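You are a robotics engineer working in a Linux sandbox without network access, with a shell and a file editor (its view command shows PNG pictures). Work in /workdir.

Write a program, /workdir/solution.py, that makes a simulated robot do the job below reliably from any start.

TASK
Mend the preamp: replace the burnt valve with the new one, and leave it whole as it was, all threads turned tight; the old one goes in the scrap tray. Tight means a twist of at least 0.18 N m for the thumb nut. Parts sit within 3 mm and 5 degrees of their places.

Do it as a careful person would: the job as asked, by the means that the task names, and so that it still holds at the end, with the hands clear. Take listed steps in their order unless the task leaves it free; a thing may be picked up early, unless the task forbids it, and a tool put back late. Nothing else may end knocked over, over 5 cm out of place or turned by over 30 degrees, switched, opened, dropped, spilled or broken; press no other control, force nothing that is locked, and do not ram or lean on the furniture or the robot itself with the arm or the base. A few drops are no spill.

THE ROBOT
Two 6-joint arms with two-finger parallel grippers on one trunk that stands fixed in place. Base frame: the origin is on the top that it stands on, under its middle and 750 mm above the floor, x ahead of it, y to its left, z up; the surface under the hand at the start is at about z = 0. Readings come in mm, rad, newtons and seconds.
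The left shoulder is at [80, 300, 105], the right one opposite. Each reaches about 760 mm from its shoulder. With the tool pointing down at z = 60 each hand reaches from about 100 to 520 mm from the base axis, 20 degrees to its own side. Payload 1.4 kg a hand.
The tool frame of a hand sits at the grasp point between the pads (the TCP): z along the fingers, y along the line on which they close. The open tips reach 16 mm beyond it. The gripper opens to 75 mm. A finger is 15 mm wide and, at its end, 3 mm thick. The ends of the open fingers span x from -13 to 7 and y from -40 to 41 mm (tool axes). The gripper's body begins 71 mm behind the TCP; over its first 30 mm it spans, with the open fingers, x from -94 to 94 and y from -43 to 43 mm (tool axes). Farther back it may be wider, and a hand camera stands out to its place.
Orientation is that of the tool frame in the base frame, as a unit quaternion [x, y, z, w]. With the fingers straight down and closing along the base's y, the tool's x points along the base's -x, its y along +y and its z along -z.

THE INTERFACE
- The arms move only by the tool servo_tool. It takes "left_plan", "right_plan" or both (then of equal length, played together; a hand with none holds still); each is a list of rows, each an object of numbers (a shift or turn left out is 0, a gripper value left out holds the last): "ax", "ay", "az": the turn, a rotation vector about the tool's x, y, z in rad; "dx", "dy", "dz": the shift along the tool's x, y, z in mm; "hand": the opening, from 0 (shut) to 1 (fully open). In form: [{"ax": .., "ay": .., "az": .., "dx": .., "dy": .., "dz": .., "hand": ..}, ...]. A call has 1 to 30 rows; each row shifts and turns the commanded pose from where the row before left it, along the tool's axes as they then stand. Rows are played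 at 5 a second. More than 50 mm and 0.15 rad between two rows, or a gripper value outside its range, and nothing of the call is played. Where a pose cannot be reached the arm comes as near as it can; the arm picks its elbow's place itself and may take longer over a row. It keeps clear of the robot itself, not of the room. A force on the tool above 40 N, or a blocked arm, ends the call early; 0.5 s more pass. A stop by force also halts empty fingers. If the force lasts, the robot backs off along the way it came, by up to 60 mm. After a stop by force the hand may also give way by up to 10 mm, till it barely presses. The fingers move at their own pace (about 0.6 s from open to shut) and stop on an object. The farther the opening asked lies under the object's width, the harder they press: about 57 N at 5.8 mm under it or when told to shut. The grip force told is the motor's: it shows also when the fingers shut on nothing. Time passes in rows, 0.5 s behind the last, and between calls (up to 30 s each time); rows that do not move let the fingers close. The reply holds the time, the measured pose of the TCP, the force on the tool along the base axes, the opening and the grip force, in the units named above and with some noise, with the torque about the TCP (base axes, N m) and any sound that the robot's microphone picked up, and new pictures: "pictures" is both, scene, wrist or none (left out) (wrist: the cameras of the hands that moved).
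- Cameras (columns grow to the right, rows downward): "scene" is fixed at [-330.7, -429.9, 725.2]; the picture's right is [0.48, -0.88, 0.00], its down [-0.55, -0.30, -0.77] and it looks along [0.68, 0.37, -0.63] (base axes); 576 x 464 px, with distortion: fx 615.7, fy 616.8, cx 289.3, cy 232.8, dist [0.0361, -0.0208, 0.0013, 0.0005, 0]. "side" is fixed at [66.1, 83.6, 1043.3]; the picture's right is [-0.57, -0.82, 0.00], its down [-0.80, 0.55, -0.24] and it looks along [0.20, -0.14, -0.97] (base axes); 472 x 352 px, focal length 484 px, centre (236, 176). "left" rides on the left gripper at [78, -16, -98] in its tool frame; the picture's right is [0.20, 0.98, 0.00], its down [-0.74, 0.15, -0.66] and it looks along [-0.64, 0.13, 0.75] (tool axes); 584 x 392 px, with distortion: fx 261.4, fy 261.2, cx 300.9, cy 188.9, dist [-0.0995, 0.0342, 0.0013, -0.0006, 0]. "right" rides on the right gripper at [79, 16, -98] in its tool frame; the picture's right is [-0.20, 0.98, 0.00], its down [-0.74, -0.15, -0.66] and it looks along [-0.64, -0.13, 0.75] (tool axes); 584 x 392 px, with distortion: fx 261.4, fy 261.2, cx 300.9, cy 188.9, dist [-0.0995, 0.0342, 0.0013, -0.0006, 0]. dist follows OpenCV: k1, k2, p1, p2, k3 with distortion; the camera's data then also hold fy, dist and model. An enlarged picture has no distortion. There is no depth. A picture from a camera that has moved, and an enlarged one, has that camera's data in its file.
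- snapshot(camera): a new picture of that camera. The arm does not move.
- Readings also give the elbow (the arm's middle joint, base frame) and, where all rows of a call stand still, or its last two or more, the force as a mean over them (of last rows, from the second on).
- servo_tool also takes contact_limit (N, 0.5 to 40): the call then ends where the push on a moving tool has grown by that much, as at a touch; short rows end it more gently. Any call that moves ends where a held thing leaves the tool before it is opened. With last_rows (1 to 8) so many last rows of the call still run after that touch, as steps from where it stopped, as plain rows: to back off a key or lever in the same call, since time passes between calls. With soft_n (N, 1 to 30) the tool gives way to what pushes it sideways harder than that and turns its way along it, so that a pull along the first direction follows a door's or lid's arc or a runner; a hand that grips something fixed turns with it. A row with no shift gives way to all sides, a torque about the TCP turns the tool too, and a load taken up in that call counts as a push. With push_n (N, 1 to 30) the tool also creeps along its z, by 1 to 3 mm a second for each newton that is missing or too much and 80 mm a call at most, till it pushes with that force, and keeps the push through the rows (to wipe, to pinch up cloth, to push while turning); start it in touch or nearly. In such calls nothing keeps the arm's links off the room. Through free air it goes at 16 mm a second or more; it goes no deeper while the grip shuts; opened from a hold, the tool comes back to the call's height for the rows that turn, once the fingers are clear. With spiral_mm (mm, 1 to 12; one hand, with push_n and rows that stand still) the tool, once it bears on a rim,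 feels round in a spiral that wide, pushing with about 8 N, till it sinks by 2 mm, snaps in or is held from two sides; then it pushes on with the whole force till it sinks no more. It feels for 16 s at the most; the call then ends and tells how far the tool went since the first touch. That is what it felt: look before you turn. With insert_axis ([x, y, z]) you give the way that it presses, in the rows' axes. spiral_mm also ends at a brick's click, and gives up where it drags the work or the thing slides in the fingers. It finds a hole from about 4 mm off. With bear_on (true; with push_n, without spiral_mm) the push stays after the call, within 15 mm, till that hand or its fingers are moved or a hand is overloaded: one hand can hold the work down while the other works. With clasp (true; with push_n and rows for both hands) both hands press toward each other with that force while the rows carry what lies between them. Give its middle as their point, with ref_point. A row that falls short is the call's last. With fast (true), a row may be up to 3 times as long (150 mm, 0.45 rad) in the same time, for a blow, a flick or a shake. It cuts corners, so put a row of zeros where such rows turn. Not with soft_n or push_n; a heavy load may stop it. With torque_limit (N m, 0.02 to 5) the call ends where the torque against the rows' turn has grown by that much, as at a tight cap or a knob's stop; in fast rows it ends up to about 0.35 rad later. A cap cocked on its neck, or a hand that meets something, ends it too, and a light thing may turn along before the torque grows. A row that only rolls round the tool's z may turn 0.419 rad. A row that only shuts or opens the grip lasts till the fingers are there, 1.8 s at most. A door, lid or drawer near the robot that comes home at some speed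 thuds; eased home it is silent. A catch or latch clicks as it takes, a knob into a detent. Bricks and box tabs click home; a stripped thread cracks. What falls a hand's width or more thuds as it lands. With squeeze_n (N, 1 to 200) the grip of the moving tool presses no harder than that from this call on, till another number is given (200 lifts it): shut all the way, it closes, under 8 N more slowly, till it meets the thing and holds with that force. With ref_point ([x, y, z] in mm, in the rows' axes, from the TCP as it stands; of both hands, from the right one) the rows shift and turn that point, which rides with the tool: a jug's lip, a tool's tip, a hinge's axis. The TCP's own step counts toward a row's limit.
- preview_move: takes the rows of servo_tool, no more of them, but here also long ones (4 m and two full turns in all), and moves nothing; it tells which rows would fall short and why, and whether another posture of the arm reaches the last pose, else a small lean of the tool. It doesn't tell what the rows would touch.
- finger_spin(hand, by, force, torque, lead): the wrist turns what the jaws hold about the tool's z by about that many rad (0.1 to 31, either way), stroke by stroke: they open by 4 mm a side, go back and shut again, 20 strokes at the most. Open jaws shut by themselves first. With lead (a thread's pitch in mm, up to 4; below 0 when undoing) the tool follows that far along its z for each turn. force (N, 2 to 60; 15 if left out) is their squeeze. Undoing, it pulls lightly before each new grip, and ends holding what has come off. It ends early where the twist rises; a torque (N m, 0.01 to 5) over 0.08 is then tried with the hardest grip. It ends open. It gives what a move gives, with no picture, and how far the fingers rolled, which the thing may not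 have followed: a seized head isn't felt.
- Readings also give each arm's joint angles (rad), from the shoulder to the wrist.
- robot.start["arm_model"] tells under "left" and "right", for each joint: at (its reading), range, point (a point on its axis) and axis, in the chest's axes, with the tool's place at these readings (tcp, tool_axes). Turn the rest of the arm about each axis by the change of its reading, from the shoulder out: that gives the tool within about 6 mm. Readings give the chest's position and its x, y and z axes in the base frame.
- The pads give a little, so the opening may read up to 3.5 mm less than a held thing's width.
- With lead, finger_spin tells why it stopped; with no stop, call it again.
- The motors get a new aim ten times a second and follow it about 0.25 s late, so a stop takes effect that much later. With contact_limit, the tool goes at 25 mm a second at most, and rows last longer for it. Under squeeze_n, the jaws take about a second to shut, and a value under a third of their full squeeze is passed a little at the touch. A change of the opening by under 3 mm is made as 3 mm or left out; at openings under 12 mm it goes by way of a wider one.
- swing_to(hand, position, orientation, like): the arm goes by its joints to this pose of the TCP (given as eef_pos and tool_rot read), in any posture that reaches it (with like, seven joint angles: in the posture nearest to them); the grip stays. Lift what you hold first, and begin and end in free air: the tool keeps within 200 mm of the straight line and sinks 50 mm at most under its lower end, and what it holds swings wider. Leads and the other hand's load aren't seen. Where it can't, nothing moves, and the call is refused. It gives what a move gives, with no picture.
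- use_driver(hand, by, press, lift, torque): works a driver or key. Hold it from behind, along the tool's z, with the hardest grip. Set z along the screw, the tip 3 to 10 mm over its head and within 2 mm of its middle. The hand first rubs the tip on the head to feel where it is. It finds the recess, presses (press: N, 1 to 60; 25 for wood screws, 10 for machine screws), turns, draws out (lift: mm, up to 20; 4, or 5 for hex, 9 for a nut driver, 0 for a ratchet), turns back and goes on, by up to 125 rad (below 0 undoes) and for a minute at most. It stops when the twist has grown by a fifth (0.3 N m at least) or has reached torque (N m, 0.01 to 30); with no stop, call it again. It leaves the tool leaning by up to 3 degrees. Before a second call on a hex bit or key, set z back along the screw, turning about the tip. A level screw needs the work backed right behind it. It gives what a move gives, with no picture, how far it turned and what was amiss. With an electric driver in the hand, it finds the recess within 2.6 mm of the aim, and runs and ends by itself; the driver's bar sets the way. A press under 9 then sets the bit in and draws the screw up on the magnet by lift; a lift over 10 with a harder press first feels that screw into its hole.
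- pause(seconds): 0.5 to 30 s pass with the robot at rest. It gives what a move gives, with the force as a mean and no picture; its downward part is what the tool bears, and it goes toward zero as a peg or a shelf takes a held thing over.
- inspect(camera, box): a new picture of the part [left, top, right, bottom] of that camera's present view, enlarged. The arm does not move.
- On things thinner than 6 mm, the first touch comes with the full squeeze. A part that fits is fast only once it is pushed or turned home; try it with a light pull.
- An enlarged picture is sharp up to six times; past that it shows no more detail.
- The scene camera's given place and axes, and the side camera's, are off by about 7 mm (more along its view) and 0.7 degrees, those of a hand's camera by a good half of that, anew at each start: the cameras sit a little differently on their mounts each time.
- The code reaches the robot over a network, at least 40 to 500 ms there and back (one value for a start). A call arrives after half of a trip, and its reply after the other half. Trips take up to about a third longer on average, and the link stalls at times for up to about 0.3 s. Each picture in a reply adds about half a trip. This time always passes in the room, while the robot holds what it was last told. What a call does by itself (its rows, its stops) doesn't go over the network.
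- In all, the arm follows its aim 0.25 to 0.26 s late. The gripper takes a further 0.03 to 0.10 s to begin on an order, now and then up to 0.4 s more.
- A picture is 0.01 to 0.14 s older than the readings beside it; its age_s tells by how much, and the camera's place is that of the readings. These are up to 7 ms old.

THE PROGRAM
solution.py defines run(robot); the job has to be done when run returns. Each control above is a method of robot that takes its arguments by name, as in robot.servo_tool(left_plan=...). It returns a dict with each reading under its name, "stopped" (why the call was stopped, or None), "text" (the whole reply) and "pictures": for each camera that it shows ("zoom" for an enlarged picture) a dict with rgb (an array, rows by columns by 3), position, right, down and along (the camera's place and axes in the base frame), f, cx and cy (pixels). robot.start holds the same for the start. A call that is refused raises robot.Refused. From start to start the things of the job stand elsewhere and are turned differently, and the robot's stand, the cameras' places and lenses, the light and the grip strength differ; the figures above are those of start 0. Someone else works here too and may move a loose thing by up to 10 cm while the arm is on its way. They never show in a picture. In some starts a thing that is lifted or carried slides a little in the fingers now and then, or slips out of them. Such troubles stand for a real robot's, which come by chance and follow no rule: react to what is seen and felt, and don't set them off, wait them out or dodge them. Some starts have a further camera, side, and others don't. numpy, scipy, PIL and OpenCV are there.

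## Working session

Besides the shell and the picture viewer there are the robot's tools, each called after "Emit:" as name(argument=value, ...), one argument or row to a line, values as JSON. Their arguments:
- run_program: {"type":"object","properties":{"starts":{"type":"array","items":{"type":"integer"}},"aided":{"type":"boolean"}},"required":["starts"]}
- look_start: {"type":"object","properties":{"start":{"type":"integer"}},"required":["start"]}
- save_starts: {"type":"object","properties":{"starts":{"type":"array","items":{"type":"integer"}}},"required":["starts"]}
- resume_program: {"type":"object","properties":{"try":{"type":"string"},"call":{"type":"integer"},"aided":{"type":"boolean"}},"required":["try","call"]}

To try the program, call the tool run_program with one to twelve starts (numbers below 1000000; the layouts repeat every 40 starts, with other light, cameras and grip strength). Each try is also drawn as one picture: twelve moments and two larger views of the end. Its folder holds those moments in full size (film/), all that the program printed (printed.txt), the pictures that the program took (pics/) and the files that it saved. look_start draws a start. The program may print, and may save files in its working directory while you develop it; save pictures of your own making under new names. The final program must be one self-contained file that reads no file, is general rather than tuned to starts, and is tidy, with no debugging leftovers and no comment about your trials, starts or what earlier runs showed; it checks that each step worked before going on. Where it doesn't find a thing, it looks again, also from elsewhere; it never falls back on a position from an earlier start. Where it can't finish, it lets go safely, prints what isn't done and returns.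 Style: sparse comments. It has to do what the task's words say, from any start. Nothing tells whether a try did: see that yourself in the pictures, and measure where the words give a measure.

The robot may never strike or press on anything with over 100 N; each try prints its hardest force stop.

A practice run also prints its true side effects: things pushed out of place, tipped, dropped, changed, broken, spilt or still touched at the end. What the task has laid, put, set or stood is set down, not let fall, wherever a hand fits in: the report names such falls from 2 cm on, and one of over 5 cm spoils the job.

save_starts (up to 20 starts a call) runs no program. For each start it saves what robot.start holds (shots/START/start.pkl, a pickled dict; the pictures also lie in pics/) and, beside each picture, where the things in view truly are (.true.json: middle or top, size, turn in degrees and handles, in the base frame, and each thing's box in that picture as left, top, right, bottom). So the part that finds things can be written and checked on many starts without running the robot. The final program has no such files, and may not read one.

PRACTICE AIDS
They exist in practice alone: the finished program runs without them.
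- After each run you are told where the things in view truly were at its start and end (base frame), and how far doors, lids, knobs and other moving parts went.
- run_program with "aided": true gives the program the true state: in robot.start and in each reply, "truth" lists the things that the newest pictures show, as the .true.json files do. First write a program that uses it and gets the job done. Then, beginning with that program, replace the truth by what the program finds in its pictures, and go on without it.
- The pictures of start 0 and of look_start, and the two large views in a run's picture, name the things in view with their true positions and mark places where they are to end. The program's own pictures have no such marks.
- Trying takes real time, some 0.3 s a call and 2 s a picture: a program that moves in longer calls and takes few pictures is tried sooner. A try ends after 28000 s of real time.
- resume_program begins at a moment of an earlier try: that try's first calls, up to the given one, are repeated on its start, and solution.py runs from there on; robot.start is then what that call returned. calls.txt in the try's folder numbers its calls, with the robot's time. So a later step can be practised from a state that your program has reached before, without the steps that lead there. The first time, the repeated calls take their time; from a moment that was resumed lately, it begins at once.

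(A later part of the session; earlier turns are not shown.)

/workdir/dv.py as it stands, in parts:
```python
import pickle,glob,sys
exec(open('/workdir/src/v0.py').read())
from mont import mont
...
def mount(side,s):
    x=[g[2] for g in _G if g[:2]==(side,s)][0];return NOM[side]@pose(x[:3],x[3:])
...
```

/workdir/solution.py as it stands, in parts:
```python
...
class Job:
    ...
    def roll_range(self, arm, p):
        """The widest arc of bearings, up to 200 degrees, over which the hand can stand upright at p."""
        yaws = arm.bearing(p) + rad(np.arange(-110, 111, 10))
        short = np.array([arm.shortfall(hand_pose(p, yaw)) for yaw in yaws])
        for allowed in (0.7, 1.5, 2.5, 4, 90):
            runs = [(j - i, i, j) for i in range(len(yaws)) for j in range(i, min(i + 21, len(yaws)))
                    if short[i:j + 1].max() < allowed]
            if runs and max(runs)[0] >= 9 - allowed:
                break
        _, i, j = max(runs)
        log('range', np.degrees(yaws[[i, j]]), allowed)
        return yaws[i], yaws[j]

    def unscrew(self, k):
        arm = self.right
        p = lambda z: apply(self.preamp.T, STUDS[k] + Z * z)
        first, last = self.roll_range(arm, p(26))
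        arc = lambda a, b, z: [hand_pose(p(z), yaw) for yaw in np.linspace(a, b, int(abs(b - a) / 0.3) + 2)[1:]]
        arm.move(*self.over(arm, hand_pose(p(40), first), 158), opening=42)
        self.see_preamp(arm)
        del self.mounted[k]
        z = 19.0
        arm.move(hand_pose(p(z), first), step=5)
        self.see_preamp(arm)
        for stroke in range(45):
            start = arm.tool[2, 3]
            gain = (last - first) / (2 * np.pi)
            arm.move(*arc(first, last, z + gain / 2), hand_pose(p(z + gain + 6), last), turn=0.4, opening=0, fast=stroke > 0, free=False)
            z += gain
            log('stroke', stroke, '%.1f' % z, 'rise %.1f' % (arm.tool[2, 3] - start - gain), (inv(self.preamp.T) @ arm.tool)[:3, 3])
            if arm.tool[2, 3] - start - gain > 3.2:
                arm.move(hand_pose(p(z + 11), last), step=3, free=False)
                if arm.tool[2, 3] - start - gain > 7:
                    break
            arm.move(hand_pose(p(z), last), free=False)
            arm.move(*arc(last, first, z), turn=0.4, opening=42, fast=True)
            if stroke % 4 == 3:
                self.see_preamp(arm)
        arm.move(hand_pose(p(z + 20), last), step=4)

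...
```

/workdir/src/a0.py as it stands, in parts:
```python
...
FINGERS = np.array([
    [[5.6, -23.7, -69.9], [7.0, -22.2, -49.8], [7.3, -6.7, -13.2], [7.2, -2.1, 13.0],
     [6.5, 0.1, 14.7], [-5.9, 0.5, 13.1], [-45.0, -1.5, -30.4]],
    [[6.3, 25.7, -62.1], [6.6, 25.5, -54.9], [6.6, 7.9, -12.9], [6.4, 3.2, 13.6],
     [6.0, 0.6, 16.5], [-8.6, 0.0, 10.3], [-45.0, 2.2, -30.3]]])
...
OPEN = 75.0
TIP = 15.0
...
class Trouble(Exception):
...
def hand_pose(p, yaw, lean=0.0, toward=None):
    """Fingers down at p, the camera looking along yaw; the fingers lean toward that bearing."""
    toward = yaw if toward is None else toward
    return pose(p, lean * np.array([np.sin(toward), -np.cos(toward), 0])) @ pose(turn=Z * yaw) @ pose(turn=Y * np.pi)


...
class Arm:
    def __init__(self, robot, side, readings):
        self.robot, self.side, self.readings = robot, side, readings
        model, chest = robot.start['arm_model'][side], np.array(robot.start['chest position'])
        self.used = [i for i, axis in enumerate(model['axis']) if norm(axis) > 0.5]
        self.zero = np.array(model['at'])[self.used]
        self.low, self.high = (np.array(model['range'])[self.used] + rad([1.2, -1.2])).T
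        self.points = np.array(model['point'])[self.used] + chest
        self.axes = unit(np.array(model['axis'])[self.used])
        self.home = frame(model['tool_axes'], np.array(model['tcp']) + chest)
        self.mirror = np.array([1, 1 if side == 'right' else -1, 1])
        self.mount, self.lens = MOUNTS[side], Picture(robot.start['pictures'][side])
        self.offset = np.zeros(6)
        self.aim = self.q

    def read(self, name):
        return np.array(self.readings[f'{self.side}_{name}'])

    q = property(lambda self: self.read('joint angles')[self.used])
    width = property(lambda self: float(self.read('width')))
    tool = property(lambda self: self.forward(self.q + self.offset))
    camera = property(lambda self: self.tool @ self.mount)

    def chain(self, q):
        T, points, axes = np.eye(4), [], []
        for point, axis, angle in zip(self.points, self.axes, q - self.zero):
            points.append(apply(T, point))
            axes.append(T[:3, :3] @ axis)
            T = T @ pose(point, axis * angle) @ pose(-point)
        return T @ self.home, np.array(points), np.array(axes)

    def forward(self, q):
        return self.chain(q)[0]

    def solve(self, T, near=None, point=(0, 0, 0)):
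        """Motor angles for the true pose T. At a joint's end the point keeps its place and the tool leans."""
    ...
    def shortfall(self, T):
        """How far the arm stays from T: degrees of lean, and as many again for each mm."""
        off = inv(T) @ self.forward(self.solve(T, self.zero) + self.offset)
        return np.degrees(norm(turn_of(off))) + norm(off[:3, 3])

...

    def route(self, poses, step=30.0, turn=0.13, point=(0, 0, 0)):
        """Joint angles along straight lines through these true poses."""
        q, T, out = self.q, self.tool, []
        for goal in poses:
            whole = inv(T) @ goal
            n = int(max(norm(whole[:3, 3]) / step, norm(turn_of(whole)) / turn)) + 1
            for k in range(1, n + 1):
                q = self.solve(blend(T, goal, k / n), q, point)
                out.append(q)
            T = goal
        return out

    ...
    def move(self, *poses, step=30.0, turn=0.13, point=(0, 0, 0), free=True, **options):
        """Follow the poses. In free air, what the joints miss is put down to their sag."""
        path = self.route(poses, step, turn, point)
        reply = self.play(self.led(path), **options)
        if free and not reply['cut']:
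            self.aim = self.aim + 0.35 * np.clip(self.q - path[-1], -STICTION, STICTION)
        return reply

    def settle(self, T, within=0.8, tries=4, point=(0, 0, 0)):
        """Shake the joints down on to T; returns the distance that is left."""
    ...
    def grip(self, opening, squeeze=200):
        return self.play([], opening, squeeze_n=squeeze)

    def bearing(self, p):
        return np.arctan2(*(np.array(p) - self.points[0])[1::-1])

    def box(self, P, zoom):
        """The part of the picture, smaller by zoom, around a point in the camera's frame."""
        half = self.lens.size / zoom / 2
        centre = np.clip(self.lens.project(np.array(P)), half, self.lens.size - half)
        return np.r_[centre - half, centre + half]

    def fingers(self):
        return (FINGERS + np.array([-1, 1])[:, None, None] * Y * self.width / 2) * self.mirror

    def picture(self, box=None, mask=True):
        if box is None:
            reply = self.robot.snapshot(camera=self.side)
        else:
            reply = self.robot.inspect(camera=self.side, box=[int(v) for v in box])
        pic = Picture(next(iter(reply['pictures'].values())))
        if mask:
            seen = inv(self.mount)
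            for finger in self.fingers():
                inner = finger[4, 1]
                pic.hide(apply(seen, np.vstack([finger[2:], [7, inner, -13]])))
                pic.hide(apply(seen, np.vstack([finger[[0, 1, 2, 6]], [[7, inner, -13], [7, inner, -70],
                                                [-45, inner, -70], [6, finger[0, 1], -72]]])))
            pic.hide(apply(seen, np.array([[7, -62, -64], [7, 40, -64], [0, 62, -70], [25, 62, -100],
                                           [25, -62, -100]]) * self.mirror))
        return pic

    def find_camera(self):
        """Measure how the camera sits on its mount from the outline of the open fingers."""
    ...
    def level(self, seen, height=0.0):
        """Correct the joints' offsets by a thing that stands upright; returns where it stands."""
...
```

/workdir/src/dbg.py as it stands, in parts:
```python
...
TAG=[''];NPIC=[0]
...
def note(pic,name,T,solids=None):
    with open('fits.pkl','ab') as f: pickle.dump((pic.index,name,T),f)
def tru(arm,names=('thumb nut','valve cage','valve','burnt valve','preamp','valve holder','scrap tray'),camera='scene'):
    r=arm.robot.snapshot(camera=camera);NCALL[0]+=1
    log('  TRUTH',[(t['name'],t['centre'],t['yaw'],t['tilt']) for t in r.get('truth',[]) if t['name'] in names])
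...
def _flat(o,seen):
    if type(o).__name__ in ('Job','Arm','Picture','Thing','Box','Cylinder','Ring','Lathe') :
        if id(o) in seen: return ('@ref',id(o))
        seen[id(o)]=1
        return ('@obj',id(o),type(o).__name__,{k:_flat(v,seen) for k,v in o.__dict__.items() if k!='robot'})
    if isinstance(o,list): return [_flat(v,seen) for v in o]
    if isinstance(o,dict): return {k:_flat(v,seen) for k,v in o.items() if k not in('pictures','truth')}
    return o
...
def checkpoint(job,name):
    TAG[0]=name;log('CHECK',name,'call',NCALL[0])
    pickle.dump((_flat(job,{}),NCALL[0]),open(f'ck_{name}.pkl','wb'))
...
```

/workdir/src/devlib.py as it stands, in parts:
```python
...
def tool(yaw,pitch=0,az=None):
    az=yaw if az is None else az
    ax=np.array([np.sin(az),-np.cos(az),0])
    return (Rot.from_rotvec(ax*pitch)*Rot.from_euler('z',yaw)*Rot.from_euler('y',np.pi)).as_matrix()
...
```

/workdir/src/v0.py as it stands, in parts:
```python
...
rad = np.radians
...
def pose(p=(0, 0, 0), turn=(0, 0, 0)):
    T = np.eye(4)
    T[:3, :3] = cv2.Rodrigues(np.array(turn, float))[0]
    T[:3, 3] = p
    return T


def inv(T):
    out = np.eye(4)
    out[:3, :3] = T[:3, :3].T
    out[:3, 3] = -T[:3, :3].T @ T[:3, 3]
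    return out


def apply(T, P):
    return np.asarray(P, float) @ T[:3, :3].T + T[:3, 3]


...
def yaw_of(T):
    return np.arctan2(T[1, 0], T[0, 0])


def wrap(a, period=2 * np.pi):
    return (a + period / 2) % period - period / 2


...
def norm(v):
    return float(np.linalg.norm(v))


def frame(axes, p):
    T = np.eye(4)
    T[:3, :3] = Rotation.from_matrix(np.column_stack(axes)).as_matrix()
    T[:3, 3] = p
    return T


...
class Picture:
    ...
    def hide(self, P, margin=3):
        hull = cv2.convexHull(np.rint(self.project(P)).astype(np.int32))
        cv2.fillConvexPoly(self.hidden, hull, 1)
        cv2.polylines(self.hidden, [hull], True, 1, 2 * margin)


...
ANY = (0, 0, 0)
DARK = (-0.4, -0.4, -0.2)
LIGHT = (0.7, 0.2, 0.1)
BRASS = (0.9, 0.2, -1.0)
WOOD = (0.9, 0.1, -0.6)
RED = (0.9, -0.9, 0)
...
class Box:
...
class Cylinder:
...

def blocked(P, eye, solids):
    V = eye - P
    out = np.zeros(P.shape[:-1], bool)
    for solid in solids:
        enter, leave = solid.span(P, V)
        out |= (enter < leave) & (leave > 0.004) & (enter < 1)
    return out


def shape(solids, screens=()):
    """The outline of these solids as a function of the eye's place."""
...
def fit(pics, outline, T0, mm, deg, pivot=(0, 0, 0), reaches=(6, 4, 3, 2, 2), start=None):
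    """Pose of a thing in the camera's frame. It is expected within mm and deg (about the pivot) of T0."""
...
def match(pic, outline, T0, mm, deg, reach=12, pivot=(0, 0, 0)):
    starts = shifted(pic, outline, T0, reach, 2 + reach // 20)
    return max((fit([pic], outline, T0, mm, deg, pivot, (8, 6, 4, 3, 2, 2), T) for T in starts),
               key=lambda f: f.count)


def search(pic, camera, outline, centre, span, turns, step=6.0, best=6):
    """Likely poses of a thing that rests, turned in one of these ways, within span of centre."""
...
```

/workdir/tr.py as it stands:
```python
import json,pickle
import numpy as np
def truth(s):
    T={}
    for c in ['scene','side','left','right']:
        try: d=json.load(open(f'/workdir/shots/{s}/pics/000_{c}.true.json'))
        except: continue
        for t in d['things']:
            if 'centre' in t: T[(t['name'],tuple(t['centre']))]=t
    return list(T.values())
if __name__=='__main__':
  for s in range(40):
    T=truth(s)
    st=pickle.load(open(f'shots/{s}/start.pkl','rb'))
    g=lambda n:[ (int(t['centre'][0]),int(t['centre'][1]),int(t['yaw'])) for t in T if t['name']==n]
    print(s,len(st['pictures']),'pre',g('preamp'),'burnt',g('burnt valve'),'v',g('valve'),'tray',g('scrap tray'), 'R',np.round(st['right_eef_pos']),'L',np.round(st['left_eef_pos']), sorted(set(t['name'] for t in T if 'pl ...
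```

```bash
cd /workdir && python3 - <<'EOF'
import re
s=open('src/v0.py').read()
s=re.sub(r'\n    def moved\(self, by\):\n(        .*\n)+','',s)
s=s.replace('''def blocked(P''','''class Placed:
    def __init__(self, solid, T):
        self.solid, self.T, self.back = solid, T, inv(T)

    def outline(self, eye):
        rows = self.solid.outline(apply(self.back, eye))
        return np.hstack([apply(self.T, rows[:, :3]), rows[:, 3:6] @ self.back[:3, :3],
                          apply(self.T, rows[:, 6:9]), rows[:, 9:]])

    def span(self, P, V):
        return self.solid.span(apply(self.back, P), V @ self.T[:3, :3])

    def gap(self, P):
        return self.solid.gap(apply(self.back, P))


def clearance(P, solids):
    return np.min([solid.gap(P).min(-1) for solid in solids], axis=0)


def blocked(P''')
open('src/v0.py','w').write(s)
s=open('src/a0.py').read()
s=s.replace('''    def picture(self''','''    def points(self, opening):
        """Points all over the hand, in the tool frame."""
        parts = [Box((-94, -43, -101), (94, 43, -71), ANY).points(), Box((-50, -62, -75), (10, 62, -66), ANY).points()]
        for finger, side in zip(FINGERS, (-1, 1)):
            corners = np.vstack([finger, [[7, 0, -66], [-45, 0, -66]]]) + side * Y * opening / 2
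            parts += [np.linspace(corners[i], corners[j], 7) for i, j in FINGER_EDGES]
        return np.vstack(parts) * self.mirror

    def picture(self''')
s=s.replace("self.points = np.array(model","self.pivots = np.array(model").replace("zip(self.points, self.axes","zip(self.pivots, self.axes").replace("self.points[0]","self.pivots[0]")
s=s.replace("RAILS =","FINGER_EDGES = ((1, 2), (2, 3), (3, 5), (5, 6), (2, 6), (1, 6), (4, 7), (6, 8), (5, 7))\nRAILS =",1)
s=s.replace("    camera = property","    T = tool\n    camera = property")
open('src/a0.py','w').write(s)
s=open('src/dbg.py').read()
s=s.replace("'Cylinder','Ring'","'Cylinder','Placed','Ring'")
open('src/dbg.py','w').write(s)
EOF
cat > src/j0.py <<'EOF'


# ---------------------------------------------------------------- the things

def bulk(x, y, r, z0, z1):
    """A cylinder that is in the way but shows no dependable edges."""
    return Cylinder(x, y, r, z0, z1, ANY, False, False, False)


STUDS = np.array([[21.0, 0, 114], [-101.0, 0, 114]])
SOCKETS = np.array([[-14.0, 0, 51], [-66.0, 0, 51]])
CAGE_AT = np.array([-40.0, 0, 36])
PITCH = 1.0
PREAMP = [Box((-130, -75, 2), (130, 75, 36), LIGHT, 2.7, creases=False, foot=False),
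          Box((62.4, -4.7, 30), (120, 59.9, 87.8), DARK, 6, creases=False, foot=False),
          Cylinder(91, -42.2, 12, 36, 76.5, ANY, foot=False, sides=False)]
PREAMP += [bulk(x, y, 3, 36, 128) for x, y, _ in STUDS] + [bulk(x, y, 17, 36, z) for x, y, z in SOCKETS]
CAGE = [Box((-74.9, -27.8, 0), (74.9, 27.8, 78), DARK)]
NUT = [Cylinder(0, 0, 13.0, 5.1, 15.1, BRASS), bulk(0, 0, 7, 0, 5)]
VALVE = [Cylinder(0, 0, 15.5, 0.4, 19, DARK, top=False), bulk(0, 0, 14, 19, 54), bulk(0, 0, 10, -13.5, 58)]
HOLDER = [Box((-35, -35, 0), (35, 35, 20), WOOD, 1.7, creases=False)]
TRAY = [Box((-60, -75, 0), (60, 75, 30), RED, 2.5, creases=False)]
ROBOT = [bulk(0, 0, 50, 0, 90), bulk(0, 0, 30, 0, 600), bulk(60, 300, 60, 0, 150), bulk(60, -300, 60, 0, 150)]


class Thing:
    """A thing that stands on the table (on is None), sits on another one or is held by an arm."""

    def __init__(self, name, solids, on=None, at=None):
        self.name, self.solids, self.on, self.at = name, solids, on, at
        self.points = np.vstack([solid.points() for solid in solids])

    @property
    def T(self):
        return self.at if self.on is None else self.on.T @ self.at

    @property
    def placed(self):
        return self.at is not None and (not isinstance(self.on, Thing) or self.on.placed)

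    def put(self, on, T):
        self.on, self.at = on, T if on is None else inv(on.T) @ T


def turned(degrees):
    return [pose(turn=Z * rad(a)) for a in degrees]


def up(T, by):
    return pose(Z * by) @ T


def upright(T):
    return pose(T[:3, 3], Z * yaw_of(T))


# ---------------------------------------------------------------- the job

class Job:
    def __init__(self, robot):
        readings = dict(robot.start)
        self.right, self.left = Arm(robot, 'right', readings), Arm(robot, 'left', readings)
        self.preamp, self.holder, self.tray = Thing('preamp', PREAMP), Thing('holder', HOLDER), Thing('tray', TRAY)
        self.cage = Thing('cage', CAGE, self.preamp, pose(CAGE_AT))
        self.nuts = [Thing('nut', NUT, self.preamp, pose(p)) for p in STUDS]
        self.valves = [Thing('valve', VALVE, self.preamp, pose(p)) for p in SOCKETS]
        self.new = Thing('new valve', VALVE, self.holder, pose(Z * 20))
        self.things = [self.preamp, self.holder, self.tray, self.cage, self.new] + self.nuts + self.valves

    # ------------------------------------------------------------ seeing

    def others(self, *skip, frame=np.eye(4)):
        return [Placed(solid, inv(frame) @ t.T) for t in self.things if t.placed and t not in skip
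                for solid in t.solids]

    def outline(self, thing, without=()):
        """The outline of a thing with what sits on it, less what other things hide."""
        riders = [t for t in self.things if t.on is thing and t not in without]
        solids = thing.solids + [Placed(solid, t.at) for t in riders for solid in t.solids]
        return shape(solids, self.others(thing, *riders, frame=thing.T) if thing.placed else [])

    def accept(self, arm, thing, seen):
        if thing.solids is NUT:
            thing.put(None, upright(arm.camera @ seen))
        else:
            thing.put(None, arm.level(seen))

    def see(self, arm, thing, reach=12, without=()):
        """Measure a thing near where it is believed to be; tells whether it is there."""
        pic, T0 = arm.picture(), inv(arm.camera) @ thing.T
        if thing.solids is NUT:
            found = match(pic, self.outline(thing), T0, (10, 10, 4), (1, 1, 0.1), reach)
        else:
            found = match(pic, self.outline(thing, without), T0, 10, 4, reach, inv(T0)[:3, 3])
        good = found.share > 0.62 and found.count > 25
        if good:
            self.accept(arm, thing, found.T)
        note(pic, thing.name, found.T)  #D
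        log('see', thing.name, arm.side, pic.index, '%.2f' % found.share, found.count, thing.T[:3, 3], '%.2f' % np.degrees(yaw_of(thing.T)), 'tool in it', (inv(thing.T) @ arm.tool)[:3, 3], 'off', np.degrees(arm.offset))  #D
        return good

    def seek(self, arm, thing, centre, span, turns):
        """Search the present view for a thing that stands on the table."""
        pic = arm.picture()
        thing.on, thing.at, before = None, None, thing.at
        outline = self.outline(thing)
        fits = [fit([pic], outline, inv(arm.camera) @ T, 12, 4, reaches=(14, 10, 8, 6, 4, 3, 2, 2))
                for T in search(pic, arm.camera, outline, np.array(centre, float), span, turns)]
        found = max(fits, key=lambda f: f.count * f.share)
        good = found.share > 0.72 and found.count > 35
        thing.at = before
        if good:
            self.accept(arm, thing, found.T)
        note(pic, thing.name, found.T)  #D
        log('seek', thing.name, arm.side, pic.index, ['%.2f/%d' % (f.share, f.count) for f in fits], good and thing.T[:3, 3], good and np.degrees(yaw_of(thing.T)))  #D
        return good

    def in_hand(self, arm, thing, zoom=None):
        """Measure how a held thing sits between the fingers."""
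        T0 = inv(arm.mount) @ thing.at
        pic = arm.picture(zoom and arm.box(apply(T0, thing.solids[0].points().mean(0)), zoom))
        found = match(pic, shape(thing.solids), T0, 4, 3, 12)
        if found.share > 0.45:
            thing.at = arm.mount @ found.T
        note(pic, thing.name, found.T)  #D
        log('in hand', thing.name, pic.index, '%.2f' % found.share, found.count, inv(thing.at)[:3, 3], 'axis', np.degrees(thing.at[:2, 2]))  #D
        return found.share > 0.45

    # ------------------------------------------------------------ moving

    def load(self, arm):
        return [t for t in self.things if t.on is arm]

    def body(self, arm, opening):
        return np.vstack([arm.points(opening)] + [apply(t.at, t.points) for t in self.load(arm)])

    def travel(self, arm, goal, opening=None):
        """Go to a pose, as low over the things between as is safe."""
        start, obstacles = arm.tool, self.others(*self.load(arm)) + ROBOT
        points = self.body(arm, max(arm.width, opening or 0))
        middle = arm.forward((arm.q + arm.solve(goal, arm.zero)) / 2 + arm.offset)
        middle[:3, 3] = (start[:3, 3] + goal[:3, 3]) / 2
        for height in np.arange(min(start[2, 3], goal[2, 3]), 215, 10):
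            way = [up(T, max(0, height - T[2, 3])) for T in (start, middle, goal)]
            swept = np.array([apply(arm.forward(q + arm.offset), points) for q in arm.route(way, 20, since=way[0])])
            if clearance(swept, obstacles).min() > 12:
                break
        log('travel', arm.side, goal[:3, 3], 'height %.0f gap %.0f' % (height, clearance(swept, obstacles).min()))  #D
        return arm.move(*way, goal, opening=opening)

    def spot(self, arm, thing, near):
        """A free place on the table for the held thing, with room for the open hand."""
        obstacles, points = self.others(thing) + ROBOT, self.body(arm, OPEN)[::2]
        held = inv(upright(thing.T)) @ arm.tool
        places = []
        for x in range(90, 300, 15):
            for y in range(-240, 120, 15):
                roll = arm.bearing((x, y, 0)) - yaw_of(held @ pose(turn=Y * np.pi))
                places += [(pose((x, y, 0), Z * (roll + rad(a))), abs(a)) for a in (-60, -30, 0, 30, 60)]
        gaps = clearance(np.array([apply(T @ held, points) for T, _ in places]), obstacles)
        costs = [norm(T[:2, 3] - near) + 0.3 * a - 8 * min(gap, 32) for (T, a), gap in zip(places, gaps)]
        for k in np.argsort(costs):
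            if gaps[k] > 8 and arm.shortfall(up(places[k][0] @ held, 45)) < 1:
                log('spot', thing.name, places[k][0][:2, 3], np.degrees(yaw_of(places[k][0])), 'gap', gaps[k])  #D
                return places[k][0]
        raise Trouble(f'there is no free place for the {thing.name}')

    def set_down(self, arm, thing, T, opening):
        hand = T @ inv(thing.at)
        self.travel(arm, up(hand, 14))
        for depth in (7, 15):
            arm.move(up(hand, -depth), step=2.5, free=False)
            if arm.tool[2, 3] > hand[2, 3] - depth + 3.5:
                break
        hand = arm.tool
        arm.move(hand, free=False)
        thing.put(None, upright(thing.T))
        arm.grip(opening)
        arm.move(up(hand, thing.points[:, 2].max() + TIP + 12 - (inv(thing.T) @ hand)[2, 3]), step=10)
        self.see(arm, thing)

    # ------------------------------------------------------------ the nuts

    def roll_range(self, arm, p):
        """The widest arc of bearings, up to 200 degrees, over which the hand can stand upright at p."""
        yaws = arm.bearing(p) + rad(np.arange(-110, 111, 10))
        short = np.array([arm.shortfall(hand_pose(p, yaw)) for yaw in yaws])
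        for allowed in (0.7, 1.5, 2.5, 4, np.inf):
            runs = [(j - i, i, j) for i in range(len(yaws)) for j in range(i, min(i + 21, len(yaws)))
                    if short[i:j + 1].max() < allowed]
            if runs and max(runs)[0] >= 10 - allowed:
                break
        _, i, j = max(runs)
        log('range', np.degrees(yaws[[i, j]]), allowed)  #D
        return yaws[i], yaws[j]

    def unscrew(self, k):
        arm, nut = self.right, self.nuts[k]
        at = lambda z, yaw: hand_pose(apply(self.preamp.T, STUDS[k] + Z * z), yaw)
        arc = lambda z, a, b: [at(z, yaw) for yaw in np.linspace(a, b, int(abs(b - a) / 0.3) + 2)[1:]]
        z = 19.0
        first, last = self.roll_range(arm, at(z + 7, 0)[:3, 3])
        gain = PITCH * (last - first) / (2 * np.pi)
        self.travel(arm, at(44, first), 44)
        self.see(arm, self.preamp, 24)
        arm.move(at(z, first), step=6)
        for stroke in range(int(12 / gain)):
            if stroke % 4 == 0:
                self.see(arm, self.preamp, without=[nut])
                arm.move(at(z, first))
            start = arm.tool[2, 3] + gain
            z += gain
            arm.move(*arc(z, first, last), at(z + 6, last), turn=0.4, opening=0, fast=stroke > 0, free=False)
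            log('stroke', stroke, '%.1f' % z, 'rise %.1f' % (arm.tool[2, 3] - start), (inv(self.preamp.T) @ arm.tool)[:3, 3])  #D
            if arm.tool[2, 3] - start > 3.2:
                arm.move(at(z + 11, last), step=3, free=False)
                if arm.tool[2, 3] - start > 7:
                    break
            arm.move(at(z, last), free=False)
            arm.move(*arc(z, last, first), turn=0.4, opening=44, fast=True)
        else:
            raise Trouble('a nut does not come off')
        nut.on, nut.at = arm, inv(hand_pose(Z * 19, 0))
        arm.move(at(z + 22, last), step=5)
        self.in_hand(arm, nut, 2)
        self.set_down(arm, nut, self.spot(arm, nut, (200, 40)), 44)

    # ------------------------------------------------------------ the cage

    def choose(self, arm, thing, grasps, opening, rise):
        """The grasp, given in the thing's frame, that the arm reaches best with room for the hand."""
        obstacles, points = self.others(thing) + ROBOT, arm.points(opening)
        def cost(k):
            hand = thing.T @ grasps[k]
            gap = clearance(apply(hand, points), obstacles)
            return arm.shortfall(hand) + 0.5 * arm.shortfall(up(hand, rise)) + max(0, 8 - gap) + 0.1 * k
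        costs = [cost(k) for k in range(len(grasps))]
        log('choose', np.array(costs))  #D
        return grasps[int(np.argmin(costs))]

    def lift_cage(self):
        arm, cage = self.right, self.cage
        grasps = [hand_pose((0, 0, 46), yaw, rad(lean)) for lean in (0, 6, 12, 18) for yaw in (np.pi, 0)]
        grasp = self.choose(arm, cage, grasps, OPEN, 100)
        self.travel(arm, up(cage.T @ grasp, 66), OPEN)
        self.see(arm, self.preamp, 24)
        arm.move(up(cage.T @ grasp, 66), cage.T @ grasp, step=10)
        self.see(arm, self.preamp)
        arm.settle(cage.T @ grasp, 1.5)
        arm.grip(0, 40)
        hand = arm.tool
        cage.put(arm, cage.T)
        foot = cage.at[:3, 3]
        arm.move(up(hand, 18), step=3, free=False)
        self.in_hand(arm, cage)
        self.see(arm, self.preamp)
        arm.move(self.preamp.T @ pose(CAGE_AT + Z * 102) @ inv(cage.at), step=8, point=foot)
        self.in_hand(arm, cage)
        self.see(arm, self.preamp)
        self.set_down(arm, cage, self.spot(arm, cage, (120, -130)), OPEN)

    def survey(self):
        right, left = self.right, self.left
        for arm in (right, left):
            log('camera', arm.find_camera(), arm.mount[:3, 3])
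        right.move(up(right.tool, 160 - right.tool[2, 3]), hand_pose((260, -300, 165), 0), hand_pose((200, -200, 168), rad(20)))
        left.move(up(left.tool, 160 - left.tool[2, 3]), hand_pose((260, 290, 165), 0), hand_pose((215, 205, 160), rad(-10)))
        if not self.seek(right, self.preamp, (270, -160, 0), 90, turned(range(-130, -49, 5))):
            raise Trouble('no preamp')
        self.seek(right, self.tray, (290, -380, 0), 90, turned(range(0, 180, 7)))
        self.seek(left, self.holder, (280, 180, 0), 180, turned(range(-135, -45, 13)))
EOF
python3 - <<'EOF'
s=open('/workdir/src/a0.py').read()
s=s.replace('''    def route(self, poses, step=30.0, turn=0.13, point=(0, 0, 0)):
        """Joint angles along straight lines through these true poses."""
        q, T, out = self.q, self.tool, []''','''    def route(self, poses, step=30.0, turn=0.13, point=(0, 0, 0), since=None):
        """Joint angles along straight lines through these true poses."""
        q, T, out = self.q, self.tool if since is None else since, []''')
open('/workdir/src/a0.py','w').write(s)
EOF
cat > src/e4.py <<'EOF'

def run(robot):
    job=Job(robot);R,L=job.right,job.left
    job.survey();checkpoint(job,'nut0')
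    job.unscrew(0);checkpoint(job,'nut1')
    job.unscrew(1);checkpoint(job,'cage')
    job.lift_cage();checkpoint(job,'open')
    P=job.preamp
    def views(tag):
        TAG[0]=tag
        for p,yaw,lean in(((-40,-40,150),90,0),((-30,-75,110),100,25),((-14,0,150),180,0)):
            job.travel(R,P.T@hand_pose(p,rad(yaw),rad(lean)),OPEN if not job.load(R) else None);job.see(R,P,24)
            z=R.picture(R.box(apply(inv(R.camera)@P.T,(-35,0,70)),2.2));note(z,'preamp',inv(R.camera)@P.T)
    views('both')
    old=job.valves[0];G=hand_pose((0,0,44),np.pi,rad(15))
    job.travel(R,up(old.T@G,50),44);job.see(R,P);R.move(up(old.T@G,50),old.T@G,step=8);job.see(R,P);R.settle(old.T@G);R.grip(0,35)
    TAG[0]='pull';old.put(R,old.T);h=R.tool
    for d in range(5,45,5):
        R.move(up(h,d),step=2,free=False)
        if R.tool[2,3]-h[2,3]>16:break
    job.in_hand(R,old,2);R.move(up(h,30),step=5);R.move(up(h,60),step=10);job.see(R,P);checkpoint(job,'pulled')
    T=job.tray.T;yaw=yaw_of(T)+np.pi/2;yaw=wrap(yaw,np.pi);F=pose(T[:3,3],Z*yaw)
    job.travel(R,F@hand_pose((0,0,110),0,rad(-20)));job.see(R,job.tray,30);T=job.tray.T;F=pose(T[:3,3],Z*(wrap(yaw_of(T)+np.pi/2,np.pi)))
    TAG[0]='lay';h=F@hand_pose((10,0,0),0,rad(-20));low=apply(h@old.at,old.points)[:,2].min();h=up(h,4-low)
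    R.move(up(h,15),step=10);R.grip(0,10);R.move(up(h,-2),step=2.5,free=False);R.picture()
    tip=apply(h@old.at,(0,0,-13.5));a0=np.arccos((h@old.at)[2,2]);rr=norm(h[:3,3]-tip);tip=apply(inv(F),tip)
    R.move(*[F@hand_pose((tip[0]+rr*np.sin(a),0,4+rr*np.cos(a)+15*s),0,rad(-20)*(1-s)) for s,a in zip(np.linspace(0,1,8),np.linspace(a0,np.pi/2,8))],step=4,free=False)
    R.picture();tru(R,camera='right');h=R.tool;R.grip(50);old.at=None;old.on=None;R.move(up(h,70),step=10);R.picture();tru(R,camera='right')
    checkpoint(job,'laid')
    views('empty')
EOF
cat > mk.sh <<'EOF'
cat src/v0.py src/a0.py src/dbg.py src/j0.py src/$1.py > solution.py; python3 -m py_compile solution.py; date
EOF
cat > fake.py <<'EOF'
"""kinematic stand-in: perfect arm, blank pictures; for catching slips of the pen"""
import pickle,sys,os
from tr import truth
os.makedirs('/tmp/fk',exist_ok=True)
src=open('/workdir/solution.py').read();os.chdir('/tmp/fk')
for f in os.listdir('.'):os.remove(f)
exec(src)
class Fake:
    class Refused(Exception):pass
    def __init__(s,n): s.start=pickle.load(open(f'/workdir/shots/{n}/start.pkl','rb'));s.n=n
def _play(self,aims,opening=None,**o):
    if len(aims):
        self.aim=aims[-1];q=self.read('joint angles');q[self.used]=aims[-1];self.readings[self.side+'_joint angles']=q
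    if opening is not None:self.readings[self.side+'_width']=max(opening,26)
    return dict(cut=False,stopped=None,text='')
Arm.play=_play;Arm.led=lambda s,p:p;Arm.settle=lambda s,T,*a,**k:(s.move(T),0)[1]
Job.see=lambda *a,**k:True;Job.in_hand=lambda *a,**k:True
def make(n):
    job=Job(Fake(n));T=truth(n)
    for th,name,alt in((job.preamp,'preamp',0),(job.tray,'scrap tray',(300,-380)),(job.holder,'valve holder',(290,190))):
        t=[t for t in T if t['name']==name];th.at=pose(t[0]['centre'][:2]+[0],Z*rad(t[0]['yaw'])) if t else pose((*alt,0),-Z*1.57)
    job.right.move(hand_pose((200,-200,168),rad(20)));job.left.move(hand_pose((215,205,160),rad(-10)))
    return job
if __name__=='__main__':
    log=lambda *a:print(*a) if a[0] in('spot','range','choose','travel') else None
    for n in map(int,sys.argv[1:]):
        t=time.time();job=make(n);print('--',n,job.preamp.T[:2,3],np.degrees(yaw_of(job.preamp.T)));job.unscrew(0);job.unscrew(1);job.lift_cage();print(time.time()-t)
EOF
sh mk.sh e4; python3 fake.py 8 2 1
```

```text
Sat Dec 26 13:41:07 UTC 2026
-- 8 [ 275. -154.] -88.0
range [-59.92 140.08] 0.7
travel right [ 275.73 -174.99  158.  ] height 158 gap 20
spot nut [195.  45.] 68.63814736492148 gap 33.349987645347014
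travel right [195.  45.  33.] height 163 gap 16
range [-40.57 159.43] 0.7
travel right [271.48 -53.06 158.  ] height 157 gap 16
spot nut [195. 105.] 71.5735419564339 gap 34.698359666557714
travel right [195. 105.  33.] height 163 gap 16
choose [ 1.3   5.88  0.2  10.92  0.4  16.17  0.6  21.53]
travel right [ 273.6  -114.02  148.  ] height 157 gap 17
spot cage [ 105. -105.] -102.9731453925776 gap 38.685903382624005
travel right [ 105. -105.   60.] height 150 gap 12
4.776653528213501
-- 2 [ 300. -144.] -96.00000000000001
range [-60.41 139.59] 0.7
travel right [ 297.8  -164.88  158.  ] height 158 gap 19
spot nut [180.  45.] 70.80617820927286 gap 33.46422905970768
travel right [180.  45.  33.] height 163 gap 16
range [-44.35 155.65] 0.7
travel right [310.56 -43.55 158.  ] height 127 gap 14
spot nut [180. 105.] 73.4826341459078 gap 32.81112893173073
travel right [180. 105.  33.] height 163 gap 16
choose [ 2.01 14.68  0.2  18.96  0.4  23.64  0.6  28.53]
travel right [ 304.18 -104.22  148.  ] height 157 gap 16
spot cage [ 135. -120.] -112.66108150221712 gap 33.3079335044978
travel right [ 135. -120.   60.] height 190 gap 16
4.854538679122925
-- 1 [ 256. -152.] -94.0
range [-56.83 143.17] 0.7
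travel right [ 254.54 -172.95  158.  ] height 158 gap 21
spot nut [180.  45.] 70.82614371949258 gap 37.831511405898596
travel right [180.  45.  33.] height 163 gap 16
range [-39.21 160.79] 0.7
travel right [263.05 -51.25 158.  ] height 147 gap 12
spot nut [240.  60.] 33.441313606223225 gap 36.43627552344887
travel right [240.  60.  33.] height 163 gap 16
choose [ 1.23 16.37  0.2  20.96  0.4  25.92  0.6  31.07]
travel right [ 258.79 -112.1   148.  ] height 147 gap 13
spot cage [ 105. -105.] -102.98818261455935 gap 38.69351779545909
travel right [ 105. -105.   60.] height 180 gap 14
4.586533308029175
```

Emit:
run_program(
  starts=[8,2,13,22],
  aided=true,
)

```text
start 8: the program crashed; ended at 111 s after 51 calls; force stops 0; side effects: cage nut is still touched; picture: runs/010_start8/film.png
truly, at the start (base frame, mm): preamp middle [275.0, -154.0, 64.0], turned -88.0 degrees; valve cage middle [274.0, -114.0, 75.0], turned -88.0 degrees; valve middle [273.0, -88.0, 73.0], turned -88.0 degrees; valve middle [301.0, 227.0, 42.0], turned -95.0 degrees; thumb nut middle [272.0, -53.0, 121.0], turned -88.0 degrees; thumb nut middle [276.0, -175.0, 121.0], turned -88.0 degrees; burnt valve middle [274.0, -140.0, 73.0], turned -88.0 degrees; scrap tray inside top [300.0, -368.0, 4.0], turned -90.0 degrees; green plug middle [452.0, 309.0, 7.0], turned -90.0 degrees; red lead middle [334.0, 329.0, 4.0]; green plug middle [452.0, 349.0, 7.0], turned -90.0 degrees; valve holder middle [301.0, 227.0, 10.0], turned -95.0 degrees; blue lead middle [334.0, 389.0, 4.0]; scrap tray middle [300.0, -368.0, 15.0], turned -90.0 degrees; red plug middle [242.0, 309.0, 7.0], turned -90.0 degrees; red plug middle [242.0, 349.0, 7.0], turned -90.0 degrees
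truly, at the end (base frame, mm): preamp middle [275.0, -154.0, 64.0], turned -88.0 degrees; valve cage middle [274.0, -114.0, 75.0], turned -88.0 degrees; valve middle [273.0, -88.0, 73.0], turned -88.0 degrees; valve middle [301.0, 227.0, 42.0], turned -95.0 degrees; thumb nut middle [272.0, -53.0, 121.0], turned -88.0 degrees; thumb nut middle [188.0, 42.0, 118.0], turned -122.0 degrees; burnt valve middle [274.0, -140.0, 73.0], turned -88.0 degrees; valve holder middle [301.0, 227.0, 10.0], turned -95.0 degrees; red plug middle [242.0, 309.0, 7.0], turned -90.0 degrees; red plug middle [242.0, 349.0, 7.0], turned -90.0 degrees; blue plug middle [242.0, 369.0, 7.0], turned -90.0 degrees; red lead middle [334.0, 329.0, 4.0]; blue plug middle [242.0, 409.0, 7.0], turned -90.0 degrees; blue lead middle [334.0, 389.0, 4.0]; yellow plug middle [242.0, 429.0, 7.0], turned -90.0 degrees; yellow plug middle [242.0, 469.0, 7.0], turned -90.0 degrees
  r = _umath_linalg.det(a, signature=signature)
solution.py:22: RuntimeWarning: overflow encountered in matmul
  out[:3, 3] = -T[:3, :3].T @ T[:3, 3]
solution.py:414: RuntimeWarning: invalid value encountered in matmul
  out = A @ pose(turn=turn_of(inv(A) @ B) * share)
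  r = _umath_linalg.det(a, signature=signature)
Traceback (most recent call last):
  File "solution.py", line 947, in run
    job.unscrew(0);checkpoint(job,'nut1')
    ~~~~~~~~~~~^^^
  File "solution.py", line 897, in unscrew
    self.set_down(arm, nut, self.spot(arm, nut, (200, 40)), 44)
    ~~~~~~~~~~~~~^^^^^^^^^^^^^^^^^^^^^^^^^^^^^^^^^^^^^^^^^^^^^^
  File "solution.py", line 843, in set_down
    arm.move(up(hand, -depth), step=2.5, free=False)
    ~~~~~~~~^^^^^^^^^^^^^^^^^^^^^^^^^^^^^^^^^^^^^^^^
  File "solution.py", line 528, in move
    reply = self.play(self.led(path), **options)
  File "solution.py", line 490, in play
    step = inv(T) @ blend(T, goal, 1 / (n - k))
                    ~~~~~^^^^^^^^^^^^^^^^^^^^^^
  File "solution.py", line 414, in blend
    out = A @ pose(turn=turn_of(inv(A) @ B) * share)
                        ~~~~~~~^^^^^^^^^^^^
  File "solution.py", line 31, in turn_of
    return Rotation.from_matrix(T[:3, :3]).as_rotvec()
           ~~~~~~~~~~~~~~~~~~~~^^^^^^^^^^^
  File "scipy/spatial/transform/_rotation.pyx", line 1159, in scipy.spatial.transform._rotation.Rotation.from_matrix
numpy.linalg.LinAlgError: SVD did not converge

start 2: the program crashed; ended at 125 s after 51 calls; force stops 0; side effects: cage nut is still touched; picture: runs/010_start2/film.png
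truly, at the start (base frame, mm): preamp middle [300.0, -144.0, 64.0], turned -96.0 degrees; valve cage middle [304.0, -104.0, 75.0], turned -96.0 degrees; valve middle [307.0, -78.0, 73.0], turned -96.0 degrees; valve middle [272.0, 177.0, 42.0], turned -106.0 degrees; thumb nut middle [311.0, -43.0, 121.0], turned -96.0 degrees; thumb nut middle [297.0, -164.0, 121.0], turned -96.0 degrees; burnt valve middle [301.0, -130.0, 73.0], turned -96.0 degrees; scrap tray inside top [307.0, -373.0, 4.0], turned -93.0 degrees; green plug middle [452.0, 309.0, 7.0], turned -90.0 degrees; red lead middle [334.0, 329.0, 4.0]; green plug middle [452.0, 349.0, 7.0], turned -90.0 degrees; blue lead middle [334.0, 389.0, 4.0]; scrap tray middle [307.0, -373.0, 15.0], turned -93.0 degrees; red plug middle [242.0, 309.0, 7.0], turned -90.0 degrees; green lead middle [545.0, 329.0, 4.0]; red plug middle [242.0, 349.0, 7.0], turned -90.0 degrees
truly, at the end (base frame, mm): preamp middle [300.0, -144.0, 64.0], turned -96.0 degrees; valve cage middle [304.0, -104.0, 75.0], turned -96.0 degrees; valve middle [307.0, -78.0, 73.0], turned -96.0 degrees; valve middle [272.0, 177.0, 42.0], turned -106.0 degrees; thumb nut middle [311.0, -43.0, 121.0], turned -96.0 degrees; thumb nut middle [186.0, 33.0, 118.0], turned -130.0 degrees; burnt valve middle [301.0, -130.0, 73.0], turned -96.0 degrees; valve holder middle [272.0, 177.0, 10.0], turned -106.0 degrees; red plug middle [242.0, 309.0, 7.0], turned -90.0 degrees; red plug middle [242.0, 349.0, 7.0], turned -90.0 degrees; blue plug middle [242.0, 369.0, 7.0], turned -90.0 degrees; red lead middle [334.0, 329.0, 4.0]; blue plug middle [242.0, 409.0, 7.0], turned -90.0 degrees; blue lead middle [334.0, 389.0, 4.0]; yellow plug middle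 [242.0, 429.0, 7.0], turned -90.0 degrees; green plug middle [452.0, 309.0, 7.0], turned -90.0 degrees
Traceback (most recent call last):
  File "solution.py", line 947, in run
    job.unscrew(0);checkpoint(job,'nut1')
    ~~~~~~~~~~~^^^
  File "solution.py", line 897, in unscrew
    self.set_down(arm, nut, self.spot(arm, nut, (200, 40)), 44)
    ~~~~~~~~~~~~~^^^^^^^^^^^^^^^^^^^^^^^^^^^^^^^^^^^^^^^^^^^^^^
  File "solution.py", line 843, in set_down
    arm.move(up(hand, -depth), step=2.5, free=False)
    ~~~~~~~~^^^^^^^^^^^^^^^^^^^^^^^^^^^^^^^^^^^^^^^^
  File "solution.py", line 528, in move
    reply = self.play(self.led(path), **options)
  File "solution.py", line 488, in play
    n = int(max(norm(whole[:3, 3]) / 48, norm(turn_of(whole)) / 0.146) / pace) + 1
                                              ~~~~~~~^^^^^^^
  File "solution.py", line 31, in turn_of
    return Rotation.from_matrix(T[:3, :3]).as_rotvec()
           ~~~~~~~~~~~~~~~~~~~~^^^^^^^^^^^
  File "scipy/spatial/transform/_rotation.pyx", line 1143, in scipy.spatial.transform._rotation.Rotation.from_matrix
ValueError: Non-positive determinant (left-handed or null coordinate frame) in rotation matrix 0: [[74629.96 -2767.25  6916.08]
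 [-2744.63   101.78  -255.75]
 [ 6941.95  -258.78   778.16]].

start 13: the program crashed; ended at 118 s after 51 calls; force stops 0; side effects: cage nut is still touched; picture: runs/010_start13/film.png
truly, at the start (base frame, mm): preamp middle [278.0, -143.0, 64.0], turned -99.0 degrees; valve cage middle [285.0, -104.0, 75.0], turned -99.0 degrees; valve middle [287.0, 205.0, 42.0], turned -74.0 degrees; thumb nut middle [294.0, -43.0, 121.0], turned -99.0 degrees; thumb nut middle [275.0, -164.0, 121.0], turned -99.0 degrees; scrap tray inside top [300.0, -368.0, 4.0], turned -90.0 degrees; green plug middle [452.0, 309.0, 7.0], turned -90.0 degrees; red lead middle [334.0, 329.0, 4.0]; green plug middle [452.0, 349.0, 7.0], turned -90.0 degrees; blue lead middle [334.0, 389.0, 4.0]; scrap tray middle [300.0, -368.0, 15.0], turned -90.0 degrees; valve holder middle [287.0, 205.0, 10.0], turned -74.0 degrees; red plug middle [242.0, 309.0, 7.0], turned -90.0 degrees; green lead middle [545.0, 329.0, 4.0]; red plug middle [242.0, 349.0, 7.0], turned -90.0 degrees; yellow lead middle [334.0, 449.0, 4.0]
truly, at the end (base frame, mm): preamp middle [278.0, -143.0, 64.0], turned -99.0 degrees; valve cage middle [285.0, -104.0, 75.0], turned -99.0 degrees; valve middle [289.0, -78.0, 73.0], turned -99.0 degrees; valve middle [287.0, 205.0, 42.0], turned -74.0 degrees; thumb nut middle [294.0, -43.0, 121.0], turned -99.0 degrees; thumb nut middle [180.0, 44.0, 103.0], turned -136.0 degrees; scrap tray inside top [300.0, -368.0, 4.0], turned -90.0 degrees; valve holder middle [287.0, 205.0, 10.0], turned -74.0 degrees; red plug middle [242.0, 309.0, 7.0], turned -90.0 degrees; red plug middle [242.0, 349.0, 7.0], turned -90.0 degrees; blue plug middle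 [242.0, 369.0, 7.0], turned -90.0 degrees; red lead middle [334.0, 329.0, 4.0]; blue plug middle [242.0, 409.0, 7.0], turned -90.0 degrees; blue lead middle [334.0, 389.0, 4.0]; yellow plug middle [242.0, 429.0, 7.0], turned -90.0 degrees; yellow plug middle [242.0, 469.0, 7.0], turned -90.0 degrees
Traceback (most recent call last):
  File "solution.py", line 947, in run
    job.unscrew(0);checkpoint(job,'nut1')
    ~~~~~~~~~~~^^^
  File "solution.py", line 897, in unscrew
    self.set_down(arm, nut, self.spot(arm, nut, (200, 40)), 44)
    ~~~~~~~~~~~~~^^^^^^^^^^^^^^^^^^^^^^^^^^^^^^^^^^^^^^^^^^^^^^
  File "solution.py", line 843, in set_down
    arm.move(up(hand, -depth), step=2.5, free=False)
    ~~~~~~~~^^^^^^^^^^^^^^^^^^^^^^^^^^^^^^^^^^^^^^^^
  File "solution.py", line 528, in move
    reply = self.play(self.led(path), **options)
  File "solution.py", line 492, in play
    np.r_[step[:3, 3], turn_of(step)].tolist())))
                       ~~~~~~~^^^^^^
  File "solution.py", line 31, in turn_of
    return Rotation.from_matrix(T[:3, :3]).as_rotvec()
           ~~~~~~~~~~~~~~~~~~~~^^^^^^^^^^^
  File "scipy/spatial/transform/_rotation.pyx", line 1143, in scipy.spatial.transform._rotation.Rotation.from_matrix
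ValueError: Non-positive determinant (left-handed or null coordinate frame) in rotation matrix 0: [[5.06e+14 3.36e+15 9.57e+13]
 [3.36e+15 2.24e+16 6.37e+14]
 [9.54e+13 6.34e+14 1.80e+13]].

start 22: the program crashed; ended at 122 s after 51 calls; force stops 0; side effects: cage nut is still touched; picture: runs/010_start22/film.png
truly, at the start (base frame, mm): preamp middle [261.0, -148.0, 64.0], turned -76.0 degrees; valve cage middle [251.0, -109.0, 75.0], turned -76.0 degrees; valve middle [245.0, -84.0, 73.0], turned -76.0 degrees; valve middle [277.0, 214.0, 42.0], turned -64.0 degrees; thumb nut middle [236.0, -50.0, 121.0], turned -76.0 degrees; thumb nut middle [266.0, -169.0, 121.0], turned -76.0 degrees; burnt valve middle [258.0, -135.0, 73.0], turned -76.0 degrees; scrap tray inside top [283.0, -373.0, 4.0], turned -87.0 degrees; green plug middle [452.0, 309.0, 7.0], turned -90.0 degrees; red lead middle [334.0, 329.0, 4.0]; green plug middle [452.0, 349.0, 7.0], turned -90.0 degrees; blue lead middle [334.0, 389.0, 4.0]; valve holder middle [277.0, 214.0, 10.0], turned -64.0 degrees; scrap tray middle [283.0, -373.0, 15.0], turned -87.0 degrees; red plug middle [242.0, 309.0, 7.0], turned -90.0 degrees; red plug middle [242.0, 349.0, 7.0], turned -90.0 degrees
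truly, at the end (base frame, mm): preamp middle [261.0, -148.0, 64.0], turned -76.0 degrees; valve cage middle [251.0, -109.0, 75.0], turned -76.0 degrees; valve middle [245.0, -84.0, 73.0], turned -76.0 degrees; valve middle [277.0, 214.0, 42.0], turned -64.0 degrees; thumb nut middle [236.0, -50.0, 121.0], turned -76.0 degrees; thumb nut middle [207.0, 36.0, 149.0], turned -134.0 degrees; burnt valve middle [258.0, -135.0, 73.0], turned -76.0 degrees; scrap tray inside top [283.0, -373.0, 4.0], turned -87.0 degrees; valve holder middle [277.0, 214.0, 10.0], turned -64.0 degrees; red plug middle [242.0, 309.0, 7.0], turned -90.0 degrees; red plug middle [242.0, 349.0, 7.0], turned -90.0 degrees; blue plug middle [242.0, 369.0, 7.0], turned -90.0 degrees; red lead middle [334.0, 329.0, 4.0]; blue plug middle [242.0, 409.0, 7.0], turned -90.0 degrees; blue lead middle [334.0, 389.0, 4.0]; yellow plug middle [242.0, 429.0, 7.0], turned -90.0 degrees
Traceback (most recent call last):
  File "solution.py", line 947, in run
    job.unscrew(0);checkpoint(job,'nut1')
    ~~~~~~~~~~~^^^
  File "solution.py", line 897, in unscrew
    self.set_down(arm, nut, self.spot(arm, nut, (200, 40)), 44)
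    ~~~~~~~~~~~~~^^^^^^^^^^^^^^^^^^^^^^^^^^^^^^^^^^^^^^^^^^^^^^
  File "solution.py", line 843, in set_down
    arm.move(up(hand, -depth), step=2.5, free=False)
    ~~~~~~~~^^^^^^^^^^^^^^^^^^^^^^^^^^^^^^^^^^^^^^^^
  File "solution.py", line 528, in move
    reply = self.play(self.led(path), **options)
  File "solution.py", line 488, in play
    n = int(max(norm(whole[:3, 3]) / 48, norm(turn_of(whole)) / 0.146) / pace) + 1
                                              ~~~~~~~^^^^^^^
  File "solution.py", line 31, in turn_of
    return Rotation.from_matrix(T[:3, :3]).as_rotvec()
           ~~~~~~~~~~~~~~~~~~~~^^^^^^^^^^^
  File "scipy/spatial/transform/_rotation.pyx", line 1143, in scipy.spatial.transform._rotation.Rotation.from_matrix
ValueError: Non-positive determinant (left-handed or null coordinate frame) in rotation matrix 0: [[ 0. -0. -0.]
 [-0.  0.  0.]
 [-0.  0.  0.]].
```

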